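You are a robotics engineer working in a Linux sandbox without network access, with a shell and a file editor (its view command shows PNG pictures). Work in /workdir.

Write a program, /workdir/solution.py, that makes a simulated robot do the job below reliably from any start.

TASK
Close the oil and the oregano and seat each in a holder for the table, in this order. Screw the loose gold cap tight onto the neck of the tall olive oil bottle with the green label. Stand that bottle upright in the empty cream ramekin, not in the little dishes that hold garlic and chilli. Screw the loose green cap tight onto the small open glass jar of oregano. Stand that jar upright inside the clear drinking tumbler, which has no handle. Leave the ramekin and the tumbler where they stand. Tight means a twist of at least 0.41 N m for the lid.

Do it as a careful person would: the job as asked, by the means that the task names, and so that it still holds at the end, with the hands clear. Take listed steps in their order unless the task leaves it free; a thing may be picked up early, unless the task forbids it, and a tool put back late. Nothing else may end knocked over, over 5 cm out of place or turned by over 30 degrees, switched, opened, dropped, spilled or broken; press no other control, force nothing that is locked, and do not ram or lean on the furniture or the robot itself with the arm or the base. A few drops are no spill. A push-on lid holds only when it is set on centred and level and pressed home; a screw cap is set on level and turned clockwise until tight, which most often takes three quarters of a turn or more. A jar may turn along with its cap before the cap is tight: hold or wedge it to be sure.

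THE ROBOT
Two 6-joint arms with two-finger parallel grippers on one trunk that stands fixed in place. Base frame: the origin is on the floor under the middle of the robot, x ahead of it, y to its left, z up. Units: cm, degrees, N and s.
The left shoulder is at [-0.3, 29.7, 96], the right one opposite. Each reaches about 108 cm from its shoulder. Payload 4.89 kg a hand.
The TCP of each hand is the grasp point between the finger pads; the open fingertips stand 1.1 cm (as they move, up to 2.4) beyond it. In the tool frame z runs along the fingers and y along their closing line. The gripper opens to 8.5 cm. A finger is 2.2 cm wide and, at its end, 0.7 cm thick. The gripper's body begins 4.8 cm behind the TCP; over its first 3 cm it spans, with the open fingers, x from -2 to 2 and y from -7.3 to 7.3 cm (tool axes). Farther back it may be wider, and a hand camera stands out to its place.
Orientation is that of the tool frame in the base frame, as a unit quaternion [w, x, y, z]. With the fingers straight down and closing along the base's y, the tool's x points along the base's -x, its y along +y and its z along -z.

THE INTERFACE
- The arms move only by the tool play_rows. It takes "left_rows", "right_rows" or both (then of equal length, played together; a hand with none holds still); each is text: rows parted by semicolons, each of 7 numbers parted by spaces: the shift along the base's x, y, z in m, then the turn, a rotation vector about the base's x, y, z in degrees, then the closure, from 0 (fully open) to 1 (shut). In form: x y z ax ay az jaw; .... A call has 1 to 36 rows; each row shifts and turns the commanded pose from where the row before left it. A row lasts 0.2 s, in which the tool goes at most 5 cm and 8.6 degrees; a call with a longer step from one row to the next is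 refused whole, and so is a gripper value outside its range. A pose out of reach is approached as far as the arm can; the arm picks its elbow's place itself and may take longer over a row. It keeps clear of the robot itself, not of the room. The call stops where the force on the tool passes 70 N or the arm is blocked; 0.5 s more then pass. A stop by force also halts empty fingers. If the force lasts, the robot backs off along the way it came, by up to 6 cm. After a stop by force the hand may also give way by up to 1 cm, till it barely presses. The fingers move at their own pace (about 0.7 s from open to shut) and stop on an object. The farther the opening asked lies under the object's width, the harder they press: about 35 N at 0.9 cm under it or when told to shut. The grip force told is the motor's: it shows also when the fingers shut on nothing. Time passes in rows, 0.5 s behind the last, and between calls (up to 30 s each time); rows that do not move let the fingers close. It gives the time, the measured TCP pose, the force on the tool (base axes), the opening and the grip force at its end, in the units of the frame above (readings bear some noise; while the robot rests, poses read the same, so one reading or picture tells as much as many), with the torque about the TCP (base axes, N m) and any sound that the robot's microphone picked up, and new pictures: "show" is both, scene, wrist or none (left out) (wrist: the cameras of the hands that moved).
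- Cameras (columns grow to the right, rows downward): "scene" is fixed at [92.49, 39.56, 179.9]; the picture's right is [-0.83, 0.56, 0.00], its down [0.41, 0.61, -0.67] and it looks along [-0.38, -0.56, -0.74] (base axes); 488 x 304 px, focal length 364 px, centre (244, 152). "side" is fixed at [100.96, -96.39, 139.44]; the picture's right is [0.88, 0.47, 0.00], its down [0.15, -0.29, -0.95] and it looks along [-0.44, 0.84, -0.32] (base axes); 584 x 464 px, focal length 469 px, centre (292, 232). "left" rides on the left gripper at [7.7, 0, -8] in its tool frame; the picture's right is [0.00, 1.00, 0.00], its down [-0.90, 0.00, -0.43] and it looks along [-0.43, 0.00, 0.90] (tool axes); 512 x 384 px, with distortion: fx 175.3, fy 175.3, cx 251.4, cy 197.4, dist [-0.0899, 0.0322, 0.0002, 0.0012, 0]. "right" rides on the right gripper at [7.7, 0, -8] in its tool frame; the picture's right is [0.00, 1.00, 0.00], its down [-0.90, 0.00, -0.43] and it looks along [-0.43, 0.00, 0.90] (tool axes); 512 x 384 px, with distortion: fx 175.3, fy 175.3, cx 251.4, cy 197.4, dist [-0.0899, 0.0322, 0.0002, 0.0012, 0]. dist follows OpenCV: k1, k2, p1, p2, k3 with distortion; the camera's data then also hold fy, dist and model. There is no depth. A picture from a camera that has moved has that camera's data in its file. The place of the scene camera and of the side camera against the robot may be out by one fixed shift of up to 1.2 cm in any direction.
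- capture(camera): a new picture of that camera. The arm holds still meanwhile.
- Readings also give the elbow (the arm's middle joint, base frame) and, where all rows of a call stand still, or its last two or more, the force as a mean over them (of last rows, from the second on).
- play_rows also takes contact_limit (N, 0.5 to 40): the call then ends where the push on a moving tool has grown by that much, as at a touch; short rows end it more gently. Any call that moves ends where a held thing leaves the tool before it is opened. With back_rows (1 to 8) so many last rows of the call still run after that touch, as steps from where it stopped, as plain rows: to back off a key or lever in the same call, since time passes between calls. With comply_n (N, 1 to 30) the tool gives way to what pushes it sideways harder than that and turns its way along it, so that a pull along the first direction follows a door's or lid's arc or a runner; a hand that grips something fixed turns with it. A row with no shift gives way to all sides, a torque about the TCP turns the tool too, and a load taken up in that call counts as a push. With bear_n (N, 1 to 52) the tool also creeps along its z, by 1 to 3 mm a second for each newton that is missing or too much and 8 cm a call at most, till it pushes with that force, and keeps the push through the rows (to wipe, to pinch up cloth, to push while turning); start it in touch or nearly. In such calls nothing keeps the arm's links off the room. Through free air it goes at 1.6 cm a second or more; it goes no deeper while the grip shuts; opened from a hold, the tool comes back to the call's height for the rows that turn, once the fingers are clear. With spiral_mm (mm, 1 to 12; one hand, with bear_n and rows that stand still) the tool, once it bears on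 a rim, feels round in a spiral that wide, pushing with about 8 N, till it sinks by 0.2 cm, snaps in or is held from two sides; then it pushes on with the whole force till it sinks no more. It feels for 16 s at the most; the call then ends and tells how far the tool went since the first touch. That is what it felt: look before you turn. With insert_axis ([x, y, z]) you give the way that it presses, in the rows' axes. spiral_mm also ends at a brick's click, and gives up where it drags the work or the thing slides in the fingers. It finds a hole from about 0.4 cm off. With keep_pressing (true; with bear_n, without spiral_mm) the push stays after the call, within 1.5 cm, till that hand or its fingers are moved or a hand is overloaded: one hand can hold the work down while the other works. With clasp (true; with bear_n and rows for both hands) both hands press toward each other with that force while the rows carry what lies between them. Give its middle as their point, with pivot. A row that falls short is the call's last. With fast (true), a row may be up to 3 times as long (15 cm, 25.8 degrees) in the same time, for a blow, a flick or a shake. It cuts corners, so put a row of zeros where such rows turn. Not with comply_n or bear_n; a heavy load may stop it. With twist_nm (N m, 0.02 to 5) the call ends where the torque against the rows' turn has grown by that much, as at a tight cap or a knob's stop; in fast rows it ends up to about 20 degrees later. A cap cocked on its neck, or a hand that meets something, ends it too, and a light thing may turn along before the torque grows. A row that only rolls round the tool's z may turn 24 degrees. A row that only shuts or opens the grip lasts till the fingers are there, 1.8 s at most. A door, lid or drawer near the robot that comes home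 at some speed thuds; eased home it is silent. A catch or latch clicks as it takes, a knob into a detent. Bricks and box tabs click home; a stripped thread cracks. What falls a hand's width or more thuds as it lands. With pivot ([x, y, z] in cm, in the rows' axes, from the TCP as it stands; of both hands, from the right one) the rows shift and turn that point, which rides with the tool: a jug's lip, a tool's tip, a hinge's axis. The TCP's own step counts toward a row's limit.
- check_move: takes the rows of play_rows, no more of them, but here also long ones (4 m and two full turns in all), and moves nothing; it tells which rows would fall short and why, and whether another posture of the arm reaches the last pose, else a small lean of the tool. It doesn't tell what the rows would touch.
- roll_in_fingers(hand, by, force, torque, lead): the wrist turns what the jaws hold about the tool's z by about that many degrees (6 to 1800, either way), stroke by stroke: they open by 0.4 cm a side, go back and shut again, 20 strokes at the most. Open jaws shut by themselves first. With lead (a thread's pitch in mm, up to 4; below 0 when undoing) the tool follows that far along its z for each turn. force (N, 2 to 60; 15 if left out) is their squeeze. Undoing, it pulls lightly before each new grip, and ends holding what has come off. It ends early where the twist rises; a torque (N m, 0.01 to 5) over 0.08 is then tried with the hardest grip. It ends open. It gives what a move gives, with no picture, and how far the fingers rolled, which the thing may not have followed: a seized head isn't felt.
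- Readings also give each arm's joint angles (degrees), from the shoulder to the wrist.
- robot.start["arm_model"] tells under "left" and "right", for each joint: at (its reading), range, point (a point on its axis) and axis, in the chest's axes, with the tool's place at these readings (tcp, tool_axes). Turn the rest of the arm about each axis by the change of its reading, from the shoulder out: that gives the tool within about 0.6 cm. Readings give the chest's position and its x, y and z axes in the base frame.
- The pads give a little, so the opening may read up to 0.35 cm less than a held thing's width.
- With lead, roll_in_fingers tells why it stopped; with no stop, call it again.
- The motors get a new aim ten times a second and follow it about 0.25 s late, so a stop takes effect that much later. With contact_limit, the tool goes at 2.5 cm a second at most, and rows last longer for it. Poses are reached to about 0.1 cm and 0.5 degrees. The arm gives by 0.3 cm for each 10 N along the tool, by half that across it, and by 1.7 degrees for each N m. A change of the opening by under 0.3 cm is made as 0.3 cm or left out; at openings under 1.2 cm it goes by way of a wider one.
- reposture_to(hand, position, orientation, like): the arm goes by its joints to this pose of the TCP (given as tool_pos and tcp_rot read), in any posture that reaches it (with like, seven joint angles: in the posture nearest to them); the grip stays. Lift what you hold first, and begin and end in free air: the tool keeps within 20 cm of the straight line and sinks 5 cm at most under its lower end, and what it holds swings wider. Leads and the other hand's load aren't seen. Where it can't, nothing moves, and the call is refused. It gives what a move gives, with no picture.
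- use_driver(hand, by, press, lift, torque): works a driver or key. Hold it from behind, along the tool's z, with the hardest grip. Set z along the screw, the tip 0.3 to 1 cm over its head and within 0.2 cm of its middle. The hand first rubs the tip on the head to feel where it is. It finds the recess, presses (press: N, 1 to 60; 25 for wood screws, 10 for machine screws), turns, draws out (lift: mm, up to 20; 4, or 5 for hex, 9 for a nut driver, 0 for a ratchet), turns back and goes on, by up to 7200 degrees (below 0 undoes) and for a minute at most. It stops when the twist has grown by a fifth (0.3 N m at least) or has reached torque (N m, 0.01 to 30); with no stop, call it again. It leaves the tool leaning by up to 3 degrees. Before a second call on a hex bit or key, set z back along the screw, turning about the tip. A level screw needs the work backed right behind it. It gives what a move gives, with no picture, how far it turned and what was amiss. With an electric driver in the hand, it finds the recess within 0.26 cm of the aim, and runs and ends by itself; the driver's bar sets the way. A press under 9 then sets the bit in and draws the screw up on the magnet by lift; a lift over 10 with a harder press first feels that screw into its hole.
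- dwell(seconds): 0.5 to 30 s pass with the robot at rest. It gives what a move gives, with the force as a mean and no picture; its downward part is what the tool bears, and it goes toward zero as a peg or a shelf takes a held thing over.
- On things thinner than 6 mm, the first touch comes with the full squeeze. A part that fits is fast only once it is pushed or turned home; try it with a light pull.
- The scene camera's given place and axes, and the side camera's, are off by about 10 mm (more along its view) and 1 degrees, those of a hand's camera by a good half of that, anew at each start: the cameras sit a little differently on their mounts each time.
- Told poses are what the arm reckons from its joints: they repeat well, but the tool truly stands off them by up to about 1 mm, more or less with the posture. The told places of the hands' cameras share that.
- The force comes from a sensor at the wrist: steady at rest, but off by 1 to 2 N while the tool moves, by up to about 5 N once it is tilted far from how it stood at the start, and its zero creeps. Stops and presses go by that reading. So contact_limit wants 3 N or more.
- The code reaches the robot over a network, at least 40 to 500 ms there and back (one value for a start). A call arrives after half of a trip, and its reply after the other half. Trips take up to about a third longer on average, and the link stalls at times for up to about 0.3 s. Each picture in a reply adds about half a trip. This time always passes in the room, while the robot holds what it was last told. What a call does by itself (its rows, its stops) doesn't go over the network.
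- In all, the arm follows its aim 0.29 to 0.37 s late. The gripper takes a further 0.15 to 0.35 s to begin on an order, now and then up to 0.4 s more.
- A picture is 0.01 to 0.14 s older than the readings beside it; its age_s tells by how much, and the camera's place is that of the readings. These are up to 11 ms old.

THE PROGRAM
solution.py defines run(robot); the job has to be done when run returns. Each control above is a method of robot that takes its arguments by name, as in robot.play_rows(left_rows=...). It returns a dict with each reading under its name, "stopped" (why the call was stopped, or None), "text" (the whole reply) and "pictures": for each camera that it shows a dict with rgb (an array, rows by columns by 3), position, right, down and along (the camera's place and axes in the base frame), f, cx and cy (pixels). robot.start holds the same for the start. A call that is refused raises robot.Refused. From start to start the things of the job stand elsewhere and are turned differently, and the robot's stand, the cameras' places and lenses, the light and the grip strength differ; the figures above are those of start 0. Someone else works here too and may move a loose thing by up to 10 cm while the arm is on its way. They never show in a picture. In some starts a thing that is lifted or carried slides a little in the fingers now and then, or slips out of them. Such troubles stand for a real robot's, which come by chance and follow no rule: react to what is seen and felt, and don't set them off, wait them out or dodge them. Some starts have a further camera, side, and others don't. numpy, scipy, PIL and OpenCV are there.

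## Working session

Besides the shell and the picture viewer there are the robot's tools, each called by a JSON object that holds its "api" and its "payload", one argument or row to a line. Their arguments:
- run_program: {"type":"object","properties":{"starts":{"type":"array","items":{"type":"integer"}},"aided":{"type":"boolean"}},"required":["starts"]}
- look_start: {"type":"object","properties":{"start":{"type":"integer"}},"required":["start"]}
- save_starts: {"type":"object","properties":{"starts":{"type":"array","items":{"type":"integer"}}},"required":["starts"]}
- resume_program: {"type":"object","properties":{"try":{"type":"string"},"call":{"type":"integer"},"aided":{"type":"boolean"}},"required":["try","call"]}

Start 0 reads:
clock: 0.0
left_tool_pos: [37.32, 10.85, 131.33]
left_tcp_rot: [0.002, 0.001, 1.0, 0.001]
left_force: [0.0, 0.0, 0.0]
left_wrist_torque: [0.0, 0.0, 0.0]
left_finger_gap: 8.52
left_gripper_force: 0.1
left_joint angles: [27.3, -4.3, 0.0, 68.5, 64.3, 90.2, 27.2]
left_elbow: [2.8, 42.9, 138.4]
right_tool_pos: [33.83, -19.03, 131.38]
right_tcp_rot: [0.0, 0.002, 1.0, 0.0]
right_force: [0.0, 0.0, 0.0]
right_wrist_torque: [0.0, 0.0, 0.0]
right_finger_gap: 8.52
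right_gripper_force: 0.0
right_joint angles: [17.7, -15.1, 0.0, 76.9, 61.8, 90.0, 17.9]
right_elbow: [-4.7, -44.7, 137.0]
chest position: [-0.01, -0.01, 96.01]
chest axes: [[1.0, -0.0002, 0.0], [0.0002, 1.0, 0.0], [0.0, 0.0, 1.0]]
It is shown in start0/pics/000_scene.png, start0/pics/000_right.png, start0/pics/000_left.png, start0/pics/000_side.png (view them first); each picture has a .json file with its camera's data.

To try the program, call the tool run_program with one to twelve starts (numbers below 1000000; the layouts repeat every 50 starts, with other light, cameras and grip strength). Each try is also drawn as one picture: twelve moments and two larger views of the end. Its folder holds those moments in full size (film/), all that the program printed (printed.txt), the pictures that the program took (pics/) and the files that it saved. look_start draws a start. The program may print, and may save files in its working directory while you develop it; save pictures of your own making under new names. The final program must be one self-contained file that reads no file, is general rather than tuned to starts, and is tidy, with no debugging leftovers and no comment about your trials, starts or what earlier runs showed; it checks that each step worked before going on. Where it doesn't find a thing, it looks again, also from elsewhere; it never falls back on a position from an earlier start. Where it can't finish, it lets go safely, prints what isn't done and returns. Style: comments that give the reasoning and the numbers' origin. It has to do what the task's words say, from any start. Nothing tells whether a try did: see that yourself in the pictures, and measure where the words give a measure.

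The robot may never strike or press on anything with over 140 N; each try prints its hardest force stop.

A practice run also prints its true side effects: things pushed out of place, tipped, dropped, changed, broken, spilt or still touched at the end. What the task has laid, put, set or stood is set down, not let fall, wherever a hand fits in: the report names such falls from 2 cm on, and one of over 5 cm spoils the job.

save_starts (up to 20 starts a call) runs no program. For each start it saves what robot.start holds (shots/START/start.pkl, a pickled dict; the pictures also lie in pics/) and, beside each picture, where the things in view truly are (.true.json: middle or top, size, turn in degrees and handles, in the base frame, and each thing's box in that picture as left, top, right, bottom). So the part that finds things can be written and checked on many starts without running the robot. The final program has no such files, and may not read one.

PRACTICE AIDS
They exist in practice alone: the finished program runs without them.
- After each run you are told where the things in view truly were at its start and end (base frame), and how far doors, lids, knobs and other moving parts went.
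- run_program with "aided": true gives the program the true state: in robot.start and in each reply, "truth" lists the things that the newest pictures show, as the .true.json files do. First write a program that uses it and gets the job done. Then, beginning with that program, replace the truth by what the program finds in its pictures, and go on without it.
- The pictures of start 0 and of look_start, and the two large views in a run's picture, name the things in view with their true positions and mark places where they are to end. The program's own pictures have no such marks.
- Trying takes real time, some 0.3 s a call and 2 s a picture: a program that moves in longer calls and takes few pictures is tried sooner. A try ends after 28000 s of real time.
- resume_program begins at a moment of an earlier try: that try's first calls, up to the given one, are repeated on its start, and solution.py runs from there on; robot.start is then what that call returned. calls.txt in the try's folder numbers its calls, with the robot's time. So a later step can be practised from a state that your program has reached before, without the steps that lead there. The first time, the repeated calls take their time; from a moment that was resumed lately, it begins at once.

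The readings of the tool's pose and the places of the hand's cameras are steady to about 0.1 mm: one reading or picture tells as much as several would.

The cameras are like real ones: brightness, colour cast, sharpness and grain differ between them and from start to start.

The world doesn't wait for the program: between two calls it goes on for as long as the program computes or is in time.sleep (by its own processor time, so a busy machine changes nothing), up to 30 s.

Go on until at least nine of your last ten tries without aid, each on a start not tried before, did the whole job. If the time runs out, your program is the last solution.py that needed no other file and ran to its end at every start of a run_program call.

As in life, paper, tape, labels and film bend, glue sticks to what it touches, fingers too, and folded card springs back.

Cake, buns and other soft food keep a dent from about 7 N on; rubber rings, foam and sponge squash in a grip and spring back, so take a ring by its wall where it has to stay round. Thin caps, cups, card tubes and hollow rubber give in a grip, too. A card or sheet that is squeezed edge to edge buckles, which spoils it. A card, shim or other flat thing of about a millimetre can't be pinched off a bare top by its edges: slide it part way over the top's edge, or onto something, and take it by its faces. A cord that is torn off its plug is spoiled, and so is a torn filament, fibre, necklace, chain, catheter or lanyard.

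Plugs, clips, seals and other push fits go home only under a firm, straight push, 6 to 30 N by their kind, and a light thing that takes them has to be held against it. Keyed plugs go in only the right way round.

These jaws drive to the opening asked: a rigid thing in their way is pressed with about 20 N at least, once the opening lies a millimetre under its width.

```bash
cd /workdir; ls -laR . | head -60; cat start0/pics/*.json; nproc; free -g; python3 -V; python3 -c "import cv2, scipy, numpy; print(cv2.__version__, scipy.__version__, numpy.__version__)"; pip list 2>/dev/null
```

```text
.:
total 16
drwxr-xr-x  4 agent agent 4096 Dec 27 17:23 .
drwxr-xr-x 22 root  root  4096 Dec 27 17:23 ..
drwxr-xr-x  2 agent agent 4096 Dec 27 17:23 pics
drwxr-xr-x  3 agent agent 4096 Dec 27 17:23 start0

./pics:
total 8
drwxr-xr-x 2 agent agent 4096 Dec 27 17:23 .
drwxr-xr-x 4 agent agent 4096 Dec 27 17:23 ..

./start0:
total 12
drwxr-xr-x 3 agent agent 4096 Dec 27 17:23 .
drwxr-xr-x 4 agent agent 4096 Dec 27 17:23 ..
drwxr-xr-x 2 agent agent 4096 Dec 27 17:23 pics

./start0/pics:
total 1204
drwxr-xr-x 2 agent agent   4096 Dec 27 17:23 .
drwxr-xr-x 3 agent agent   4096 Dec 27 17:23 ..
-rw-r--r-- 1 agent agent    268 Jan  1  1970 000_left.json
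-rw-r--r-- 1 agent agent 238548 Jan  1  1970 000_left.png
-rw-r--r-- 1 agent agent    273 Jan  1  1970 000_right.json
-rw-r--r-- 1 agent agent 297938 Jan  1  1970 000_right.png
-rw-r--r-- 1 agent agent    193 Jan  1  1970 000_scene.json
-rw-r--r-- 1 agent agent 279131 Jan  1  1970 000_scene.png
-rw-r--r-- 1 agent agent    196 Jan  1  1970 000_side.json
-rw-r--r-- 1 agent agent 383007 Jan  1  1970 000_side.png
{"position": [29.59, 10.83, 139.2], "right": [0.0023, 1.0, 0.001], "down": [0.9009, -0.0025, 0.434], "along": [0.434, -0.0002, -0.9009], "f": 175.3, "cx": 251.4, "cy": 197.4, "fy": 175.3, "dist": [-0.0899, 0.0322, 0.0002, 0.0012, 0], "model": "radial", "age_s": 0.034}{"position": [26.12, -19.07, 139.41], "right": [0.004, 1.0, -0.0009], "down": [0.9028, -0.0032, 0.4301], "along": [0.4301, -0.0025, -0.9028], "f": 175.3, "cx": 251.4, "cy": 197.4, "fy": 175.3, "dist": [-0.0899, 0.0322, 0.0002, 0.0012, 0], "model": "radial", "age_s": 0.024}{"position": [92.49, 39.56, 179.9], "right": [-0.8276, 0.5613, 0.0], "down": [0.4147, 0.6113, -0.674], "along": [-0.3784, -0.5578, -0.7387], "f": 363.8, "cx": 244.0, "cy": 152.0, "age_s": 0.06}{"position": [100.96, -96.39, 139.44], "right": [0.8828, 0.4697, 0.0], "down": [0.1517, -0.2851, -0.9464], "along": [-0.4446, 0.8355, -0.323], "f": 469.2, "cx": 292.0, "cy": 232.0, "age_s": 0.089}2
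               total        used        free      shared  buff/cache   available
Mem:               3           0           3           0           0           3
Swap:              0           0           0
Python 3.13.15
4.12.0 1.16.1 2.3.5
```

View /workdir/start0/pics/000_scene.png

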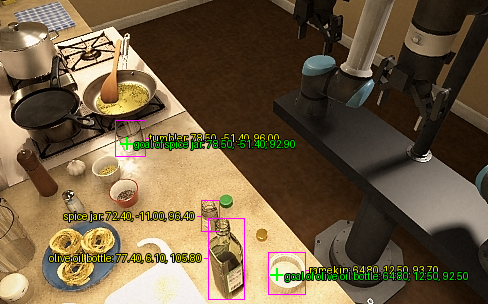

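View /workdir/start0/pics/000_side.png

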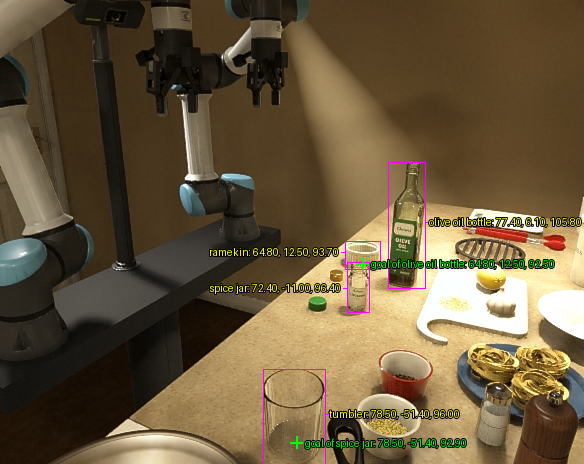

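View /workdir/start0/pics/000_left.png

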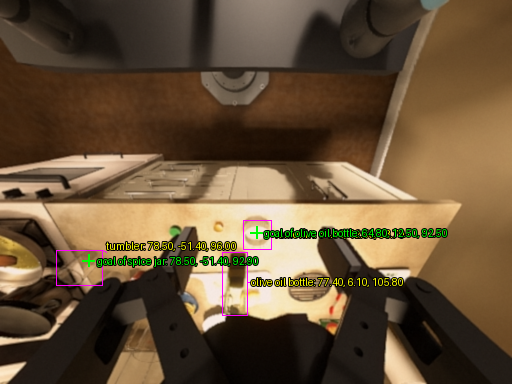

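View /workdir/start0/pics/000_right.png

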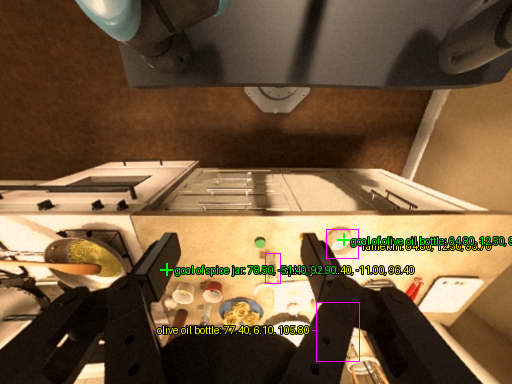

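{"api": "save_starts", "payload": {
  "starts": [0,1,2,3,4,5,6,7,8,9,10,11,12,13,14,15,16,17,18,19]
}}

```text
shots/0: start.pkl, pics/000_scene.true.json, pics/000_right.true.json, pics/000_left.true.json, pics/000_side.true.json
shots/1: start.pkl, pics/000_scene.true.json, pics/000_right.true.json, pics/000_left.true.json, pics/000_side.true.json
shots/2: start.pkl, pics/000_scene.true.json, pics/000_right.true.json, pics/000_left.true.json, pics/000_side.true.json
shots/3: start.pkl, pics/000_scene.true.json, pics/000_right.true.json, pics/000_left.true.json, pics/000_side.true.json
shots/4: start.pkl, pics/000_scene.true.json, pics/000_right.true.json, pics/000_left.true.json, pics/000_side.true.json
shots/5: start.pkl, pics/000_scene.true.json, pics/000_right.true.json, pics/000_left.true.json, pics/000_side.true.json
shots/6: start.pkl, pics/000_scene.true.json, pics/000_right.true.json, pics/000_left.true.json, pics/000_side.true.json
shots/7: start.pkl, pics/000_scene.true.json, pics/000_right.true.json, pics/000_left.true.json, pics/000_side.true.json
shots/8: start.pkl, pics/000_scene.true.json, pics/000_right.true.json, pics/000_left.true.json, pics/000_side.true.json
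shots/9: start.pkl, pics/000_scene.true.json, pics/000_right.true.json, pics/000_left.true.json, pics/000_side.true.json
shots/10: start.pkl, pics/000_scene.true.json, pics/000_right.true.json, pics/000_left.true.json, pics/000_side.true.json
shots/11: start.pkl, pics/000_scene.true.json, pics/000_right.true.json, pics/000_left.true.json, pics/000_side.true.json
shots/12: start.pkl, pics/000_scene.true.json, pics/000_right.true.json, pics/000_left.true.json, pics/000_side.true.json
shots/13: start.pkl, pics/000_scene.true.json, pics/000_right.true.json, pics/000_left.true.json, pics/000_side.true.json
shots/14: start.pkl, pics/000_scene.true.json, pics/000_right.true.json, pics/000_left.true.json, pics/000_side.true.json
shots/15: start.pkl, pics/000_scene.true.json, pics/000_right.true.json, pics/000_left.true.json, pics/000_side.true.json
shots/16: start.pkl, pics/000_scene.true.json, pics/000_right.true.json, pics/000_left.true.json, pics/000_side.true.json
shots/17: start.pkl, pics/000_scene.true.json, pics/000_right.true.json, pics/000_left.true.json, pics/000_side.true.json
shots/18: start.pkl, pics/000_scene.true.json, pics/000_right.true.json, pics/000_left.true.json, pics/000_side.true.json
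shots/19: start.pkl, pics/000_scene.true.json, pics/000_right.true.json, pics/000_left.true.json, pics/000_side.true.json
```

```bash
cd /workdir; ls -R shots | head -40; for f in shots/0/pics/*.true.json shots/0/*.true.json; do echo $f; cat $f; echo; done
```

```text
shots:
0
1
10
11
12
13
14
15
16
17
18
19
2
3
4
5
6
7
8
9

shots/0:
pics
start.pkl

shots/0/pics:
000_left.json
000_left.png
000_left.true.json
000_right.json
000_right.png
000_right.true.json
000_scene.json
000_scene.png
000_scene.true.json
000_side.json
000_side.png
000_side.true.json

shots/0/pics/000_left.true.json
{"time_s": 0.0, "things": [{"name": "olive oil bottle", "centre": [77.4, 6.1, 105.8], "size": [6.2, 6.2, 28.8], "yaw": 1.0, "tilt": 0, "foot_top_z": [91.4, 120.2], "box": [222, 252, 247, 315]}, {"name": "ramekin", "centre": [64.8, 12.5, 93.7], "size": [9.0, 8.8, 4.6], "yaw": -22.0, "tilt": 0, "foot_top_z": [91.4, 96.0], "box": [243, 220, 271, 249]}, {"name": "spice jar", "centre": [72.4, -11.0, 96.4], "size": [4.3, 4.3, 10.0], "yaw": 18.0, "tilt": 0, "foot_top_z": [91.4, 101.4]}, {"name": "tumbler", "centre": [78.5, -51.4, 96.0], "size": [8.0, 7.8, 9.2], "yaw": 171.0, "tilt": 0, "foot_top_z": [91.4, 100.6], "box": [56, 250, 102, 285]}]}
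shots/0/pics/000_right.true.json
{"time_s": 0.0, "things": [{"name": "olive oil bottle", "centre": [77.4, 6.1, 105.8], "size": [6.2, 6.2, 28.8], "yaw": 1.0, "tilt": 0, "foot_top_z": [91.4, 120.2], "box": [316, 302, 359, 361]}, {"name": "ramekin", "centre": [64.8, 12.5, 93.7], "size": [9.0, 8.8, 4.6], "yaw": -22.0, "tilt": 0, "foot_top_z": [91.4, 96.0], "box": [326, 229, 358, 258]}, {"name": "spice jar", "centre": [72.4, -11.0, 96.4], "size": [4.3, 4.3, 10.0], "yaw": 18.0, "tilt": 0, "foot_top_z": [91.4, 101.4], "box": [265, 253, 280, 283]}, {"name": "tumbler", "centre": [78.5, -51.4, 96.0], "size": [8.0, 7.8, 9.2], "yaw": 171.0, "tilt": 0, "foot_top_z": [91.4, 100.6]}]}
shots/0/pics/000_scene.true.json
{"time_s": 0.0, "things": [{"name": "olive oil bottle", "centre": [77.4, 6.1, 105.8], "size": [6.2, 6.2, 28.8], "yaw": 1.0, "tilt": 0, "foot_top_z": [91.4, 120.2], "box": [208, 218, 244, 299]}, {"name": "ramekin", "centre": [64.8, 12.5, 93.7], "size": [9.0, 8.8, 4.6], "yaw": -22.0, "tilt": 0, "foot_top_z": [91.4, 96.0], "box": [268, 252, 305, 294]}, {"name": "spice jar", "centre": [72.4, -11.0, 96.4], "size": [4.3, 4.3, 10.0], "yaw": 18.0, "tilt": 0, "foot_top_z": [91.4, 101.4], "box": [201, 200, 219, 231]}, {"name": "tumbler", "centre": [78.5, -51.4, 96.0], "size": [8.0, 7.8, 9.2], "yaw": 171.0, "tilt": 0, "foot_top_z": [91.4, 100.6], "box": [115, 120, 145, 156]}]}
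shots/0/pics/000_side.true.json
{"time_s": 0.0, "things": [{"name": "olive oil bottle", "centre": [77.4, 6.1, 105.8], "size": [6.2, 6.2, 28.8], "yaw": 1.0, "tilt": 0, "foot_top_z": [91.4, 120.2], "box": [388, 162, 425, 288]}, {"name": "ramekin", "centre": [64.8, 12.5, 93.7], "size": [9.0, 8.8, 4.6], "yaw": -22.0, "tilt": 0, "foot_top_z": [91.4, 96.0], "box": [345, 241, 380, 269]}, {"name": "spice jar", "centre": [72.4, -11.0, 96.4], "size": [4.3, 4.3, 10.0], "yaw": 18.0, "tilt": 0, "foot_top_z": [91.4, 101.4], "box": [347, 262, 369, 312]}, {"name": "tumbler", "centre": [78.5, -51.4, 96.0], "size": [8.0, 7.8, 9.2], "yaw": 171.0, "tilt": 0, "foot_top_z": [91.4, 100.6], "box": [263, 369, 325, 464]}]}
shots/0/*.true.json
cat: 'shots/0/*.true.json': No such file or directory
```

{"api": "save_starts", "payload": {
  "starts": [20,21,22,23,24,25,26,27,28,29,30,31,32,33,34,35,36,37,38,39]
}}

```text
shots/20: start.pkl, pics/000_scene.true.json, pics/000_right.true.json, pics/000_left.true.json, pics/000_side.true.json
shots/21: start.pkl, pics/000_scene.true.json, pics/000_right.true.json, pics/000_left.true.json, pics/000_side.true.json
shots/22: start.pkl, pics/000_scene.true.json, pics/000_right.true.json, pics/000_left.true.json, pics/000_side.true.json
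shots/23: start.pkl, pics/000_scene.true.json, pics/000_right.true.json, pics/000_left.true.json, pics/000_side.true.json
shots/24: start.pkl, pics/000_scene.true.json, pics/000_right.true.json, pics/000_left.true.json, pics/000_side.true.json
shots/25: start.pkl, pics/000_scene.true.json, pics/000_right.true.json, pics/000_left.true.json, pics/000_side.true.json
shots/26: start.pkl, pics/000_scene.true.json, pics/000_right.true.json, pics/000_left.true.json, pics/000_side.true.json
shots/27: start.pkl, pics/000_scene.true.json, pics/000_right.true.json, pics/000_left.true.json, pics/000_side.true.json
shots/28: start.pkl, pics/000_scene.true.json, pics/000_right.true.json, pics/000_left.true.json, pics/000_side.true.json
shots/29: start.pkl, pics/000_scene.true.json, pics/000_right.true.json, pics/000_left.true.json, pics/000_side.true.json
shots/30: start.pkl, pics/000_scene.true.json, pics/000_right.true.json, pics/000_left.true.json, pics/000_side.true.json
shots/31: start.pkl, pics/000_scene.true.json, pics/000_right.true.json, pics/000_left.true.json, pics/000_side.true.json
shots/32: start.pkl, pics/000_scene.true.json, pics/000_right.true.json, pics/000_left.true.json, pics/000_side.true.json
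shots/33: start.pkl, pics/000_scene.true.json, pics/000_right.true.json, pics/000_left.true.json, pics/000_side.true.json
shots/34: start.pkl, pics/000_scene.true.json, pics/000_right.true.json, pics/000_left.true.json, pics/000_side.true.json
shots/35: start.pkl, pics/000_scene.true.json, pics/000_right.true.json, pics/000_left.true.json, pics/000_side.true.json
shots/36: start.pkl, pics/000_scene.true.json, pics/000_right.true.json, pics/000_left.true.json, pics/000_side.true.json
shots/37: start.pkl, pics/000_scene.true.json, pics/000_right.true.json, pics/000_left.true.json, pics/000_side.true.json
shots/38: start.pkl, pics/000_scene.true.json, pics/000_right.true.json, pics/000_left.true.json, pics/000_side.true.json
shots/39: start.pkl, pics/000_scene.true.json, pics/000_right.true.json, pics/000_left.true.json, pics/000_side.true.json
```

```bash
cd /workdir; cat > dump.py <<'E'
import pickle,json,glob,numpy as np
d=pickle.load(open('shots/0/start.pkl','rb'))
for k,v in d.items():
    if k=='pictures':
        for c,p in v.items(): print(c,{a:(b.shape if a=='rgb' else b) for a,b in p.items()})
    else: print(k,repr(v))
for s in range(40):
    d=pickle.load(open(f'shots/{s}/start.pkl','rb'))
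    T={}
    for f in glob.glob(f'shots/{s}/pics/*.true.json'):
        for t in json.load(open(f))['things']: T[t['name']]=t
    print(s,list(d['pictures']),d['left_tool_pos'],d['right_tool_pos'],d['chest position'] if 'chest position' in d else None)
    for n,t in T.items(): print('    ',n,t['centre'],t['size'],t['yaw'],t['foot_top_z'])
E
python3 dump.py
```

```text
stopped None
text 'clock: 0.0\nleft_tool_pos: [37.32, 10.85, 131.33]\nleft_tcp_rot: [0.002, 0.001, 1.0, 0.001]\nleft_force: [0.0, 0.0, 0.0]\nleft_wrist_torque: [0.0, 0.0, 0.0]\nleft_finger_gap: 8.52\nleft_gripper_force: 0.1\nleft_joint angles: [27.3, -4.3, 0.0, 68.5, 64.3, 90.2, 27.2]\nleft_elbow: [2.8, 42.9, 138.4]\nright_tool_pos: [33.83, -19.03, 131.38]\nright_tcp_rot: [0.0, 0.002, 1.0, 0.0]\nright_force: [0.0, 0.0, 0.0]\nright_wrist_torque: [0.0, 0.0, 0.0]\nright_finger_gap: 8.52\nright_gripper_force: 0.0\nright_joint angles: [17.7, -15.1, 0.0, 76.9, 61.8, 90.0, 17.9]\nright_elbow: [-4.7, -44.7, 137.0]\nchest position: [-0.01, -0.01, 96.01]\nchest axes: [[1.0, -0.0002, 0.0], [0.0002, 1.0, 0.0], [0.0, 0.0, 1.0]]'
clock 0.0
left_tool_pos [37.32, 10.85, 131.33]
left_tcp_rot [0.002, 0.001, 1.0, 0.001]
left_force [0.0, 0.0, 0.0]
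left_wrist_torque [0.0, 0.0, 0.0]
left_finger_gap 8.52
left_gripper_force 0.1
left_joint angles [27.3, -4.3, 0.0, 68.5, 64.3, 90.2, 27.2]
left_elbow [2.8, 42.9, 138.4]
right_tool_pos [33.83, -19.03, 131.38]
right_tcp_rot [0.0, 0.002, 1.0, 0.0]
right_force [0.0, 0.0, 0.0]
right_wrist_torque [0.0, 0.0, 0.0]
right_finger_gap 8.52
right_gripper_force 0.0
right_joint angles [17.7, -15.1, 0.0, 76.9, 61.8, 90.0, 17.9]
right_elbow [-4.7, -44.7, 137.0]
chest position [-0.01, -0.01, 96.01]
chest axes [[1.0, -0.0002, 0.0], [0.0002, 1.0, 0.0], [0.0, 0.0, 1.0]]
scene {'position': array([ 92.49,  39.56, 179.9 ]), 'right': array([-0.8276,  0.5613,  0.    ]), 'down': array([ 0.4147,  0.6113, -0.674 ]), 'along': array([-0.3784, -0.5578, -0.7387]), 'f': 363.8, 'cx': 244.0, 'cy': 152.0, 'age_s': 0.06, 'rgb': (304, 488, 3)}
right {'position': array([ 26.12, -19.07, 139.41]), 'right': array([ 4.e-03,  1.e+00, -9.e-04]), 'down': array([ 0.9028, -0.0032,  0.4301]), 'along': array([ 0.4301, -0.0025, -0.9028]), 'f': 175.3, 'cx': 251.4, 'cy': 197.4, 'fy': 175.3, 'dist': array([-0.0899,  0.0322,  0.0002,  0.0012,  0.    ]), 'model': 'radial', 'age_s': 0.024, 'rgb': (384, 512, 3)}
left {'position': array([ 29.59,  10.83, 139.2 ]), 'right': array([0.0023, 1.    , 0.001 ]), 'down': array([ 0.9009, -0.0025,  0.434 ]), 'along': array([ 4.340e-01, -2.000e-04, -9.009e-01]), 'f': 175.3, 'cx': 251.4, 'cy': 197.4, 'fy': 175.3, 'dist': array([-0.0899,  0.0322,  0.0002,  0.0012,  0.    ]), 'model': 'radial', 'age_s': 0.034, 'rgb': (384, 512, 3)}
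side {'position': array([100.96, -96.39, 139.44]), 'right': array([0.8828, 0.4697, 0.    ]), 'down': array([ 0.1517, -0.2851, -0.9464]), 'along': array([-0.4446,  0.8355, -0.323 ]), 'f': 469.2, 'cx': 292.0, 'cy': 232.0, 'age_s': 0.089, 'rgb': (464, 584, 3)}
arm_model {'left': {'at': [27.28, -4.34, 0.0, 68.46, 64.27, 90.22, 27.24], 'range': [[-170.0, 170.0], [-95.0, 112.0], [0.0, 0.0], [2.0, 164.0], [-66.0, 273.0], [-170.0, 170.0], [-175.0, 175.0]], 'point': [[6.0, 42.0, 0.0], [-0.32, 29.73, 0.0], [-0.32, 29.73, 0.0], [2.82, 42.85, 42.38], [34.16, 26.69, 59.49], [28.34, 15.4, 59.49], [37.27, 10.84, 49.52]], 'axis': [[0.0, 0.0, -1.0], [0.4583, 0.8888, 0.0], [0.0, 0.0, 0.0], [0.4583, 0.8888, 0.0], [-0.4583, -0.8888, 0.0], [0.8888, -0.4583, 0.0028], [-0.0042, -0.0021, 1.0]], 'slides': [False, False, False, False, False, False, False], 'tcp': [37.33, 10.87, 35.32], 'tool_axes': [[-1.0, 0.0008, -0.0042], [0.0007, 1.0, 0.0021], [0.0042, 0.0021, -1.0]]}, 'right': {'at': [17.73, -15.06, 0.0, 76.86, 61.8, 89.98, 17.87], 'range': [[-170.0, 170.0], [-95.0, 112.0], [0.0, 0.0], [2.0, 164.0], [-66.0, 273.0], [-170.0, 170.0], [-175.0, 175.0]], 'point': [[6.0, -42.0, 0.0], [1.8, -28.86, 0.0], [1.8, -28.86, 0.0], [-4.73, -44.7, 41.04], [28.17, -34.18, 59.57], [24.31, -22.08, 59.57], [33.83, -19.03, 49.57]], 'axis': [[0.0, 0.0, 1.0], [-0.3045, 0.9525, 0.0], [0.0, 0.0, 0.0], [-0.3045, 0.9525, 0.0], [0.3045, -0.9525, 0.0], [-0.9525, -0.3045, -0.0001], [0.0, 0.0003, -1.0]], 'slides': [False, False, False, False, False, False, False], 'tcp': [33.83, -19.03, 35.36], 'tool_axes': [[-1.0, 0.0024, 0.0], [0.0024, 1.0, 0.0003], [0.0, 0.0003, -1.0]]}}
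0 ['scene', 'right', 'left', 'side'] [37.32, 10.85, 131.33] [33.83, -19.03, 131.38] [-0.01, -0.01, 96.01]
     olive oil bottle [77.4, 6.1, 105.8] [6.2, 6.2, 28.8] 1.0 [91.4, 120.2]
     ramekin [64.8, 12.5, 93.7] [9.0, 8.8, 4.6] -22.0 [91.4, 96.0]
     spice jar [72.4, -11.0, 96.4] [4.3, 4.3, 10.0] 18.0 [91.4, 101.4]
     tumbler [78.5, -51.4, 96.0] [8.0, 7.8, 9.2] 171.0 [91.4, 100.6]
1 ['scene', 'right', 'left', 'side'] [37.64, 9.41, 134.53] [32.19, -21.65, 131.32] [0.0, -0.0, 96.0]
     olive oil bottle [72.8, -0.9, 105.8] [6.2, 6.2, 28.8] -141.0 [91.4, 120.2]
     ramekin [69.9, 23.1, 93.7] [9.0, 8.8, 4.6] 155.0 [91.4, 96.0]
     spice jar [65.1, -22.0, 96.4] [4.3, 4.3, 10.0] -14.0 [91.4, 101.4]
     tumbler [71.8, -34.5, 96.0] [8.0, 7.8, 9.2] 105.0 [91.4, 100.6]
2 ['scene', 'right', 'left', 'side'] [36.14, 14.14, 131.27] [32.38, -21.29, 135.87] [-0.02, -0.01, 95.98]
     olive oil bottle [69.1, 10.1, 105.8] [6.2, 6.2, 28.8] -22.0 [91.4, 120.2]
     ramekin [86.6, 21.4, 93.7] [9.0, 8.8, 4.6] 93.0 [91.4, 96.0]
     spice jar [67.7, -24.6, 96.4] [4.3, 4.3, 10.0] 114.0 [91.4, 101.4]
     tumbler [77.0, -26.8, 96.0] [8.0, 7.8, 9.2] -4.0 [91.4, 100.6]
3 ['scene', 'right', 'left', 'side'] [33.74, 19.11, 131.31] [37.01, -11.6, 135.08] [0.01, 0.0, 96.0]
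     olive oil bottle [76.0, 0.7, 105.8] [6.2, 6.2, 28.8] -109.0 [91.4, 120.2]
     ramekin [77.2, 45.0, 93.7] [9.0, 8.8, 4.6] 170.0 [91.4, 96.0]
     spice jar [82.0, 9.4, 96.4] [4.3, 4.3, 10.0] -35.0 [91.4, 101.4]
     tumbler [64.0, -31.1, 96.0] [8.0, 7.8, 9.2] 173.0 [91.4, 100.6]
4 ['scene', 'right', 'left', 'side'] [34.93, 16.9, 131.29] [35.62, -15.44, 131.37] [-0.01, -0.02, 96.0]
     olive oil bottle [70.9, 1.6, 105.8] [6.2, 6.2, 28.8] 177.0 [91.4, 120.2]
     ramekin [72.8, 26.2, 93.7] [9.0, 8.8, 4.6] 103.0 [91.4, 96.0]
     spice jar [80.8, -12.2, 96.4] [4.3, 4.3, 10.0] 44.0 [91.4, 101.4]
     tumbler [66.2, -16.7, 96.0] [8.0, 7.8, 9.2] -174.0 [91.4, 100.6]
5 ['scene', 'right', 'left', 'side'] [37.57, 9.75, 131.31] [34.86, -17.06, 136.6] [0.0, 0.01, 95.99]
     olive oil bottle [75.6, -7.4, 105.8] [6.2, 6.2, 28.8] 51.0 [91.4, 120.2]
     ramekin [72.9, 24.4, 93.7] [9.0, 8.8, 4.6] 55.0 [91.4, 96.0]
     spice jar [74.1, -23.7, 96.4] [4.3, 4.3, 10.0] 53.0 [91.4, 101.4]
     tumbler [77.0, -33.4, 96.0] [8.0, 7.8, 9.2] -13.0 [91.4, 100.6]
6 ['scene', 'right', 'left', 'side'] [36.8, 12.36, 131.36] [35.55, -15.4, 131.26] [-0.01, -0.0, 96.0]
     olive oil bottle [66.8, 13.3, 105.8] [6.2, 6.2, 28.8] 61.0 [91.4, 120.2]
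     ramekin [74.1, 40.5, 93.7] [9.0, 8.8, 4.6] 41.0 [91.4, 96.0]
     spice jar [67.5, -19.7, 96.4] [4.3, 4.3, 10.0] -144.0 [91.4, 101.4]
     tumbler [74.1, -39.1, 96.0] [8.0, 7.8, 9.2] 150.0 [91.4, 100.6]
7 ['scene', 'right', 'left', 'side'] [32.44, 21.31, 131.31] [36.33, -13.71, 136.32] [0.0, 0.01, 96.0]
     olive oil bottle [72.0, 22.8, 105.8] [6.2, 6.2, 28.8] -77.0 [91.4, 120.2]
     ramekin [66.6, 33.5, 93.7] [9.0, 8.8, 4.6] -23.0 [91.4, 96.0]
     spice jar [79.4, 12.2, 96.4] [4.3, 4.3, 10.0] -165.0 [91.4, 101.4]
     tumbler [80.1, -43.9, 96.0] [8.0, 7.8, 9.2] 82.0 [91.4, 100.6]
8 ['scene', 'right', 'left', 'side'] [33.01, 20.41, 131.34] [37.63, -9.33, 135.72] [0.01, 0.03, 95.99]
     olive oil bottle [75.8, 11.7, 105.8] [6.2, 6.2, 28.8] 67.0 [91.4, 120.2]
     ramekin [82.6, 43.3, 93.7] [9.0, 8.8, 4.6] -107.0 [91.4, 96.0]
     spice jar [83.0, -8.1, 96.4] [4.3, 4.3, 10.0] -68.0 [91.4, 101.4]
     tumbler [69.7, -19.8, 96.0] [8.0, 7.8, 9.2] 144.0 [91.4, 100.6]
9 ['scene', 'right', 'left', 'side'] [34.53, 17.59, 131.28] [36.39, -13.51, 131.31] [0.0, -0.02, 96.02]
     olive oil bottle [78.1, 4.5, 105.8] [6.2, 6.2, 28.8] 49.0 [91.4, 120.2]
     ramekin [76.9, 44.1, 93.7] [9.0, 8.8, 4.6] 151.0 [91.4, 96.0]
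     spice jar [57.6, 10.6, 96.4] [4.3, 4.3, 10.0] 89.0 [91.4, 101.4]
     tumbler [78.7, -38.0, 96.0] [8.0, 7.8, 9.2] 81.0 [91.4, 100.6]
10 ['scene', 'right', 'left', 'side'] [36.68, 12.55, 135.09] [35.82, -14.92, 131.2] [0.02, -0.0, 96.01]
     olive oil bottle [70.3, 8.4, 105.8] [6.2, 6.2, 28.8] -167.0 [91.4, 120.2]
     ramekin [76.6, 36.8, 93.7] [9.0, 8.8, 4.6] -79.0 [91.4, 96.0]
     spice jar [65.0, -21.1, 96.4] [4.3, 4.3, 10.0] -110.0 [91.4, 101.4]
     tumbler [63.1, -45.4, 96.0] [8.0, 7.8, 9.2] 37.0 [91.4, 100.6]
11 ['scene', 'right', 'left', 'side'] [24.14, 56.34, 133.98] [36.74, -12.45, 131.27] [-0.0, 0.0, 96.0]
     olive oil bottle [78.8, 31.2, 105.8] [6.2, 6.2, 28.8] -22.0 [91.4, 120.2]
     ramekin [67.1, 37.9, 93.7] [9.0, 8.8, 4.6] 86.0 [91.4, 96.0]
     spice jar [83.3, -1.8, 96.4] [4.3, 4.3, 10.0] -49.0 [91.4, 101.4]
     tumbler [80.6, -23.4, 96.0] [8.0, 7.8, 9.2] 156.0 [91.4, 100.6]
12 ['scene', 'right', 'left', 'side'] [35.32, 16.04, 134.52] [35.39, -16.0, 133.97] [-0.01, 0.01, 95.99]
     olive oil bottle [77.2, 2.4, 105.8] [6.2, 6.2, 28.8] -115.0 [91.4, 120.2]
     ramekin [74.6, 44.9, 93.7] [9.0, 8.8, 4.6] 132.0 [91.4, 96.0]
     spice jar [86.8, 0.0, 96.4] [4.3, 4.3, 10.0] 47.0 [91.4, 101.4]
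     tumbler [86.8, -26.4, 96.0] [8.0, 7.8, 9.2] 75.0 [91.4, 100.6]
13 ['scene', 'right', 'left', 'side'] [35.0, 16.71, 135.09] [36.7, -12.74, 131.36] [-0.0, -0.0, 96.01]
     olive oil bottle [66.9, 25.4, 105.8] [6.2, 6.2, 28.8] -22.0 [91.4, 120.2]
     ramekin [74.9, 38.7, 93.7] [9.0, 8.8, 4.6] 26.0 [91.4, 96.0]
     spice jar [62.7, -4.5, 96.4] [4.3, 4.3, 10.0] -15.0 [91.4, 101.4]
     tumbler [69.8, -18.5, 96.0] [8.0, 7.8, 9.2] -108.0 [91.4, 100.6]
14 ['scene', 'right', 'left', 'side'] [35.82, 14.97, 131.29] [34.31, -18.15, 136.93] [-0.01, -0.0, 96.0]
     olive oil bottle [63.8, 14.0, 105.8] [6.2, 6.2, 28.8] 9.0 [91.4, 120.2]
     ramekin [66.7, 34.5, 93.7] [9.0, 8.8, 4.6] -117.0 [91.4, 96.0]
     spice jar [84.9, -18.3, 96.4] [4.3, 4.3, 10.0] 144.0 [91.4, 101.4]
     tumbler [79.6, -28.5, 96.0] [8.0, 7.8, 9.2] 91.0 [91.4, 100.6]
15 ['scene', 'right', 'left', 'side'] [35.1, 16.46, 131.27] [35.05, -16.63, 131.29] [-0.01, 0.0, 95.99]
     olive oil bottle [82.8, -2.3, 105.8] [6.2, 6.2, 28.8] 26.0 [91.4, 120.2]
     ramekin [79.5, 40.9, 93.7] [9.0, 8.8, 4.6] -108.0 [91.4, 96.0]
     spice jar [78.1, -15.2, 96.4] [4.3, 4.3, 10.0] 19.0 [91.4, 101.4]
     tumbler [77.4, -36.4, 96.0] [8.0, 7.8, 9.2] -146.0 [91.4, 100.6]
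16 ['scene', 'right', 'left', 'side'] [35.36, 16.25, 133.74] [34.39, -17.97, 131.27] [-0.01, -0.01, 95.99]
     olive oil bottle [66.9, 14.0, 105.8] [6.2, 6.2, 28.8] 16.0 [91.4, 120.2]
     ramekin [74.2, 36.2, 93.7] [9.0, 8.8, 4.6] -6.0 [91.4, 96.0]
     spice jar [79.3, -14.2, 96.4] [4.3, 4.3, 10.0] 144.0 [91.4, 101.4]
     tumbler [60.4, -41.7, 96.0] [8.0, 7.8, 9.2] 142.0 [91.4, 100.6]
17 ['scene', 'right', 'left', 'side'] [36.04, 14.39, 131.27] [35.94, -14.7, 133.98] [-0.01, -0.0, 96.0]
     olive oil bottle [59.8, -2.9, 105.8] [6.2, 6.2, 28.8] 174.0 [91.4, 120.2]
     ramekin [64.6, 44.0, 93.7] [9.0, 8.8, 4.6] 172.0 [91.4, 96.0]
     spice jar [80.9, -17.9, 96.4] [4.3, 4.3, 10.0] 110.0 [91.4, 101.4]
     tumbler [60.8, -37.0, 96.0] [8.0, 7.8, 9.2] -39.0 [91.4, 100.6]
18 ['scene', 'right', 'left', 'side'] [36.24, 14.03, 131.29] [37.44, -10.09, 131.16] [-0.0, 0.0, 95.99]
     olive oil bottle [65.9, 21.4, 105.8] [6.2, 6.2, 28.8] 26.0 [91.4, 120.2]
     ramekin [66.6, 43.4, 93.7] [9.0, 8.8, 4.6] -63.0 [91.4, 96.0]
     spice jar [79.4, -12.5, 96.4] [4.3, 4.3, 10.0] 89.0 [91.4, 101.4]
     tumbler [70.4, -25.4, 96.0] [8.0, 7.8, 9.2] 125.0 [91.4, 100.6]
19 ['scene', 'right', 'left', 'side'] [34.64, 17.45, 131.28] [35.7, -15.23, 135.88] [-0.0, -0.01, 96.0]
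     olive oil bottle [75.6, 11.0, 105.8] [6.2, 6.2, 28.8] 173.0 [91.4, 120.2]
     ramekin [77.5, 21.3, 93.7] [9.0, 8.8, 4.6] 161.0 [91.4, 96.0]
     spice jar [73.9, -14.9, 96.4] [4.3, 4.3, 10.0] 127.0 [91.4, 101.4]
     tumbler [82.4, -29.0, 96.0] [8.0, 7.8, 9.2] 54.0 [91.4, 100.6]
20 ['scene', 'right', 'left', 'side'] [35.96, 14.6, 131.27] [36.82, -12.24, 131.3] [0.01, -0.01, 95.99]
     olive oil bottle [77.0, 2.2, 105.8] [6.2, 6.2, 28.8] -8.0 [91.4, 120.2]
     ramekin [67.3, 35.7, 93.7] [9.0, 8.8, 4.6] 95.0 [91.4, 96.0]
     spice jar [63.6, -8.5, 96.4] [4.3, 4.3, 10.0] -87.0 [91.4, 101.4]
     tumbler [68.9, -31.9, 96.0] [8.0, 7.8, 9.2] -19.0 [91.4, 100.6]
21 ['scene', 'right', 'left', 'side'] [34.99, 16.67, 131.24] [35.33, -16.23, 131.32] [-0.0, -0.0, 95.98]
     olive oil bottle [86.9, 16.0, 105.8] [6.2, 6.2, 28.8] 79.0 [91.4, 120.2]
     ramekin [80.1, 30.5, 93.7] [9.0, 8.8, 4.6] -148.0 [91.4, 96.0]
     spice jar [81.1, -3.0, 96.4] [4.3, 4.3, 10.0] -121.0 [91.4, 101.4]
     tumbler [86.7, -25.0, 96.0] [8.0, 7.8, 9.2] -16.0 [91.4, 100.6]
22 ['scene', 'right', 'left', 'side'] [33.78, 65.21, 131.33] [36.61, -12.84, 136.54] [0.01, 0.0, 95.99]
     olive oil bottle [79.3, 29.6, 105.8] [6.2, 6.2, 28.8] 5.0 [91.4, 120.2]
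     ramekin [67.8, 26.7, 93.7] [9.0, 8.8, 4.6] 68.0 [91.4, 96.0]
     spice jar [78.8, -9.0, 96.4] [4.3, 4.3, 10.0] -49.0 [91.4, 101.4]
     tumbler [67.6, -16.4, 96.0] [8.0, 7.8, 9.2] 82.0 [91.4, 100.6]
23 ['scene', 'right', 'left', 'side'] [37.32, 10.56, 131.22] [33.81, -19.1, 131.26] [-0.0, -0.0, 96.01]
     olive oil bottle [74.5, 1.8, 105.8] [6.2, 6.2, 28.8] -98.0 [91.4, 120.2]
     ramekin [78.7, 15.3, 93.7] [9.0, 8.8, 4.6] -116.0 [91.4, 96.0]
     spice jar [65.6, -1.1, 96.4] [4.3, 4.3, 10.0] 131.0 [91.4, 101.4]
     tumbler [79.3, -39.4, 96.0] [8.0, 7.8, 9.2] -76.0 [91.4, 100.6]
24 ['scene', 'right', 'left', 'side'] [37.5, 10.11, 131.3] [34.4, -17.99, 131.24] [-0.0, -0.01, 96.01]
     olive oil bottle [75.5, -6.4, 105.8] [6.2, 6.2, 28.8] -9.0 [91.4, 120.2]
     ramekin [79.8, 33.4, 93.7] [9.0, 8.8, 4.6] 18.0 [91.4, 96.0]
     spice jar [94.8, -24.8, 96.4] [4.3, 4.3, 10.0] 100.0 [91.4, 101.4]
     tumbler [86.8, -12.0, 96.0] [8.0, 7.8, 9.2] -22.0 [91.4, 100.6]
25 ['scene', 'right', 'left', 'side'] [36.64, 12.76, 131.3] [36.23, -14.09, 131.28] [-0.01, 0.01, 96.0]
     olive oil bottle [76.1, 4.6, 105.8] [6.2, 6.2, 28.8] 56.0 [91.4, 120.2]
     ramekin [64.8, 20.3, 93.7] [9.0, 8.8, 4.6] -17.0 [91.4, 96.0]
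     spice jar [83.3, -11.9, 96.4] [4.3, 4.3, 10.0] 124.0 [91.4, 101.4]
     tumbler [77.6, -38.8, 96.0] [8.0, 7.8, 9.2] -43.0 [91.4, 100.6]
26 ['scene', 'right', 'left', 'side'] [36.09, 14.03, 131.3] [33.3, -19.88, 131.26] [-0.01, -0.0, 96.0]
     olive oil bottle [71.9, 2.8, 105.8] [6.2, 6.2, 28.8] 34.0 [91.4, 120.2]
     ramekin [75.4, 40.6, 93.7] [9.0, 8.8, 4.6] -146.0 [91.4, 96.0]
     spice jar [57.5, -22.8, 96.4] [4.3, 4.3, 10.0] -174.0 [91.4, 101.4]
     tumbler [63.1, -39.8, 96.0] [8.0, 7.8, 9.2] 150.0 [91.4, 100.6]
27 ['scene', 'right', 'left', 'side'] [36.98, 11.83, 131.28] [33.51, -19.53, 131.3] [-0.01, 0.02, 96.0]
     olive oil bottle [66.3, 12.8, 105.8] [6.2, 6.2, 28.8] 104.0 [91.4, 120.2]
     ramekin [68.1, 29.6, 93.7] [9.0, 8.8, 4.6] 136.0 [91.4, 96.0]
     spice jar [92.2, -19.1, 96.4] [4.3, 4.3, 10.0] -64.0 [91.4, 101.4]
     tumbler [76.4, -43.7, 96.0] [8.0, 7.8, 9.2] 176.0 [91.4, 100.6]
28 ['scene', 'right', 'left', 'side'] [37.21, 11.07, 131.29] [36.16, -13.84, 131.33] [-0.02, -0.0, 95.99]
     olive oil bottle [66.1, 13.7, 105.8] [6.2, 6.2, 28.8] -171.0 [91.4, 120.2]
     ramekin [81.3, 20.1, 93.7] [9.0, 8.8, 4.6] 171.0 [91.4, 96.0]
     spice jar [65.8, -18.7, 96.4] [4.3, 4.3, 10.0] 7.0 [91.4, 101.4]
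     tumbler [69.2, -36.0, 96.0] [8.0, 7.8, 9.2] -152.0 [91.4, 100.6]
29 ['scene', 'right', 'left', 'side'] [36.56, 13.1, 133.89] [34.41, -17.89, 135.89] [-0.0, -0.0, 96.01]
     olive oil bottle [73.9, 11.0, 105.8] [6.2, 6.2, 28.8] 91.0 [91.4, 120.2]
     ramekin [67.5, 34.5, 93.7] [9.0, 8.8, 4.6] 2.0 [91.4, 96.0]
     spice jar [80.0, -6.3, 96.4] [4.3, 4.3, 10.0] 72.0 [91.4, 101.4]
     tumbler [76.3, -45.5, 96.0] [8.0, 7.8, 9.2] -140.0 [91.4, 100.6]
30 ['scene', 'right', 'left', 'side'] [37.03, 11.64, 135.06] [35.12, -16.36, 137.57] [-0.01, -0.0, 96.01]
     olive oil bottle [76.3, 6.0, 105.8] [6.2, 6.2, 28.8] -43.0 [91.4, 120.2]
     ramekin [73.5, 17.9, 93.7] [9.0, 8.8, 4.6] 16.0 [91.4, 96.0]
     spice jar [93.2, -19.9, 96.4] [4.3, 4.3, 10.0] 101.0 [91.4, 101.4]
     tumbler [70.7, -20.8, 96.0] [8.0, 7.8, 9.2] -145.0 [91.4, 100.6]
31 ['scene', 'right', 'left', 'side'] [36.16, 14.04, 131.33] [34.79, -17.25, 131.32] [-0.01, 0.01, 95.98]
     olive oil bottle [69.5, 16.3, 105.8] [6.2, 6.2, 28.8] 81.0 [91.4, 120.2]
     ramekin [69.3, 27.8, 93.7] [9.0, 8.8, 4.6] 150.0 [91.4, 96.0]
     spice jar [86.1, 0.4, 96.4] [4.3, 4.3, 10.0] 52.0 [91.4, 101.4]
     tumbler [68.5, -24.6, 96.0] [8.0, 7.8, 9.2] 13.0 [91.4, 100.6]
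32 ['scene', 'right', 'left', 'side'] [37.56, 9.82, 137.14] [34.5, -17.77, 131.29] [0.01, -0.0, 95.98]
     olive oil bottle [84.0, 6.7, 105.8] [6.2, 6.2, 28.8] -86.0 [91.4, 120.2]
     ramekin [80.8, 25.3, 93.7] [9.0, 8.8, 4.6] 107.0 [91.4, 96.0]
     spice jar [85.6, -29.8, 96.4] [4.3, 4.3, 10.0] 172.0 [91.4, 101.4]
     tumbler [65.1, -20.5, 96.0] [8.0, 7.8, 9.2] 18.0 [91.4, 100.6]
33 ['scene', 'right', 'left', 'side'] [36.87, 12.08, 131.27] [35.31, -16.12, 131.26] [-0.0, 0.01, 96.01]
     olive oil bottle [76.6, 5.5, 105.8] [6.2, 6.2, 28.8] 153.0 [91.4, 120.2]
     ramekin [60.3, 32.4, 93.7] [9.0, 8.8, 4.6] -44.0 [91.4, 96.0]
     spice jar [71.7, -19.3, 96.4] [4.3, 4.3, 10.0] 7.0 [91.4, 101.4]
     tumbler [72.9, -48.0, 96.0] [8.0, 7.8, 9.2] 97.0 [91.4, 100.6]
34 ['scene', 'right', 'left', 'side'] [35.25, 16.25, 131.3] [36.12, -14.15, 135.8] [0.01, 0.01, 96.0]
     olive oil bottle [81.1, 10.7, 105.8] [6.2, 6.2, 28.8] 93.0 [91.4, 120.2]
     ramekin [74.4, 38.9, 93.7] [9.0, 8.8, 4.6] -57.0 [91.4, 96.0]
     spice jar [68.9, -16.9, 96.4] [4.3, 4.3, 10.0] 78.0 [91.4, 101.4]
     tumbler [82.5, -26.5, 96.0] [8.0, 7.8, 9.2] -106.0 [91.4, 100.6]
35 ['scene', 'right', 'left', 'side'] [34.38, 18.09, 134.69] [35.49, -15.78, 131.33] [-0.01, 0.01, 96.0]
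     olive oil bottle [59.8, 16.5, 105.8] [6.2, 6.2, 28.8] -19.0 [91.4, 120.2]
     ramekin [74.0, 28.3, 93.7] [9.0, 8.8, 4.6] 87.0 [91.4, 96.0]
     spice jar [73.4, -1.2, 96.4] [4.3, 4.3, 10.0] 156.0 [91.4, 101.4]
     tumbler [76.1, -28.0, 96.0] [8.0, 7.8, 9.2] -15.0 [91.4, 100.6]
36 ['scene', 'right', 'left', 'side'] [36.41, 13.38, 131.3] [35.32, -16.13, 134.04] [0.0, 0.0, 96.01]
     olive oil bottle [76.7, 2.3, 105.8] [6.2, 6.2, 28.8] -144.0 [91.4, 120.2]
     ramekin [80.9, 27.0, 93.7] [9.0, 8.8, 4.6] -67.0 [91.4, 96.0]
     spice jar [70.4, -18.8, 96.4] [4.3, 4.3, 10.0] -19.0 [91.4, 101.4]
     tumbler [76.5, -37.0, 96.0] [8.0, 7.8, 9.2] 141.0 [91.4, 100.6]
37 ['scene', 'right', 'left', 'side'] [35.37, 15.96, 131.24] [37.12, -11.25, 131.29] [0.01, 0.01, 95.99]
     olive oil bottle [83.2, 14.6, 105.8] [6.2, 6.2, 28.8] 97.0 [91.4, 120.2]
     ramekin [72.6, 33.3, 93.7] [9.0, 8.8, 4.6] -79.0 [91.4, 96.0]
     spice jar [77.1, 3.1, 96.4] [4.3, 4.3, 10.0] -93.0 [91.4, 101.4]
     tumbler [81.3, -10.3, 96.0] [8.0, 7.8, 9.2] -104.0 [91.4, 100.6]
38 ['scene', 'right', 'left', 'side'] [37.55, 9.76, 134.18] [34.32, -18.11, 131.28] [-0.01, 0.0, 96.0]
     olive oil bottle [78.6, -13.0, 105.8] [6.2, 6.2, 28.8] 82.0 [91.4, 120.2]
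     ramekin [78.8, 15.8, 93.7] [9.0, 8.8, 4.6] -7.0 [91.4, 96.0]
     spice jar [63.7, -10.2, 96.4] [4.3, 4.3, 10.0] 168.0 [91.4, 101.4]
     tumbler [69.9, -35.5, 96.0] [8.0, 7.8, 9.2] 92.0 [91.4, 100.6]
39 ['scene', 'right', 'left', 'side'] [38.13, 59.35, 131.35] [34.51, -17.73, 131.21] [-0.0, 0.0, 96.01]
     olive oil bottle [79.6, 14.3, 105.8] [6.2, 6.2, 28.8] -96.0 [91.4, 120.2]
     ramekin [70.3, 19.5, 93.7] [9.0, 8.8, 4.6] 87.0 [91.4, 96.0]
     spice jar [83.4, -29.0, 96.4] [4.3, 4.3, 10.0] 83.0 [91.4, 101.4]
     tumbler [71.1, -41.5, 96.0] [8.0, 7.8, 9.2] 105.0 [91.4, 100.6]
```

```bash
cd /workdir; mkdir -p v; cat > mont.py <<'E'
import cv2,numpy as np,sys
def mont(ims,cols):
    h=max(i.shape[0] for i in ims);w=max(i.shape[1] for i in ims)
    rows=(len(ims)+cols-1)//cols
    M=np.zeros((rows*h,cols*w,3),np.uint8)
    for k,i in enumerate(ims):
        M[k//cols*h:k//cols*h+i.shape[0],k%cols*w:k%cols*w+i.shape[1]]=i
    return M
def lab(im,t):
    im=np.ascontiguousarray(im);cv2.putText(im,str(t),(3,14),0,0.5,(0,255,255),1);return im
E
python3 -c "
from mont import *
cv2.imwrite('v/a.png',mont([lab(cv2.imread(f'shots/{s}/pics/000_scene.png'),s) for s in range(12)],3))
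cv2.imwrite('v/b.png',mont([lab(cv2.imread(f'shots/{s}/pics/000_side.png'),s) for s in range(9)],3))
"
```

```text
(no output)
```

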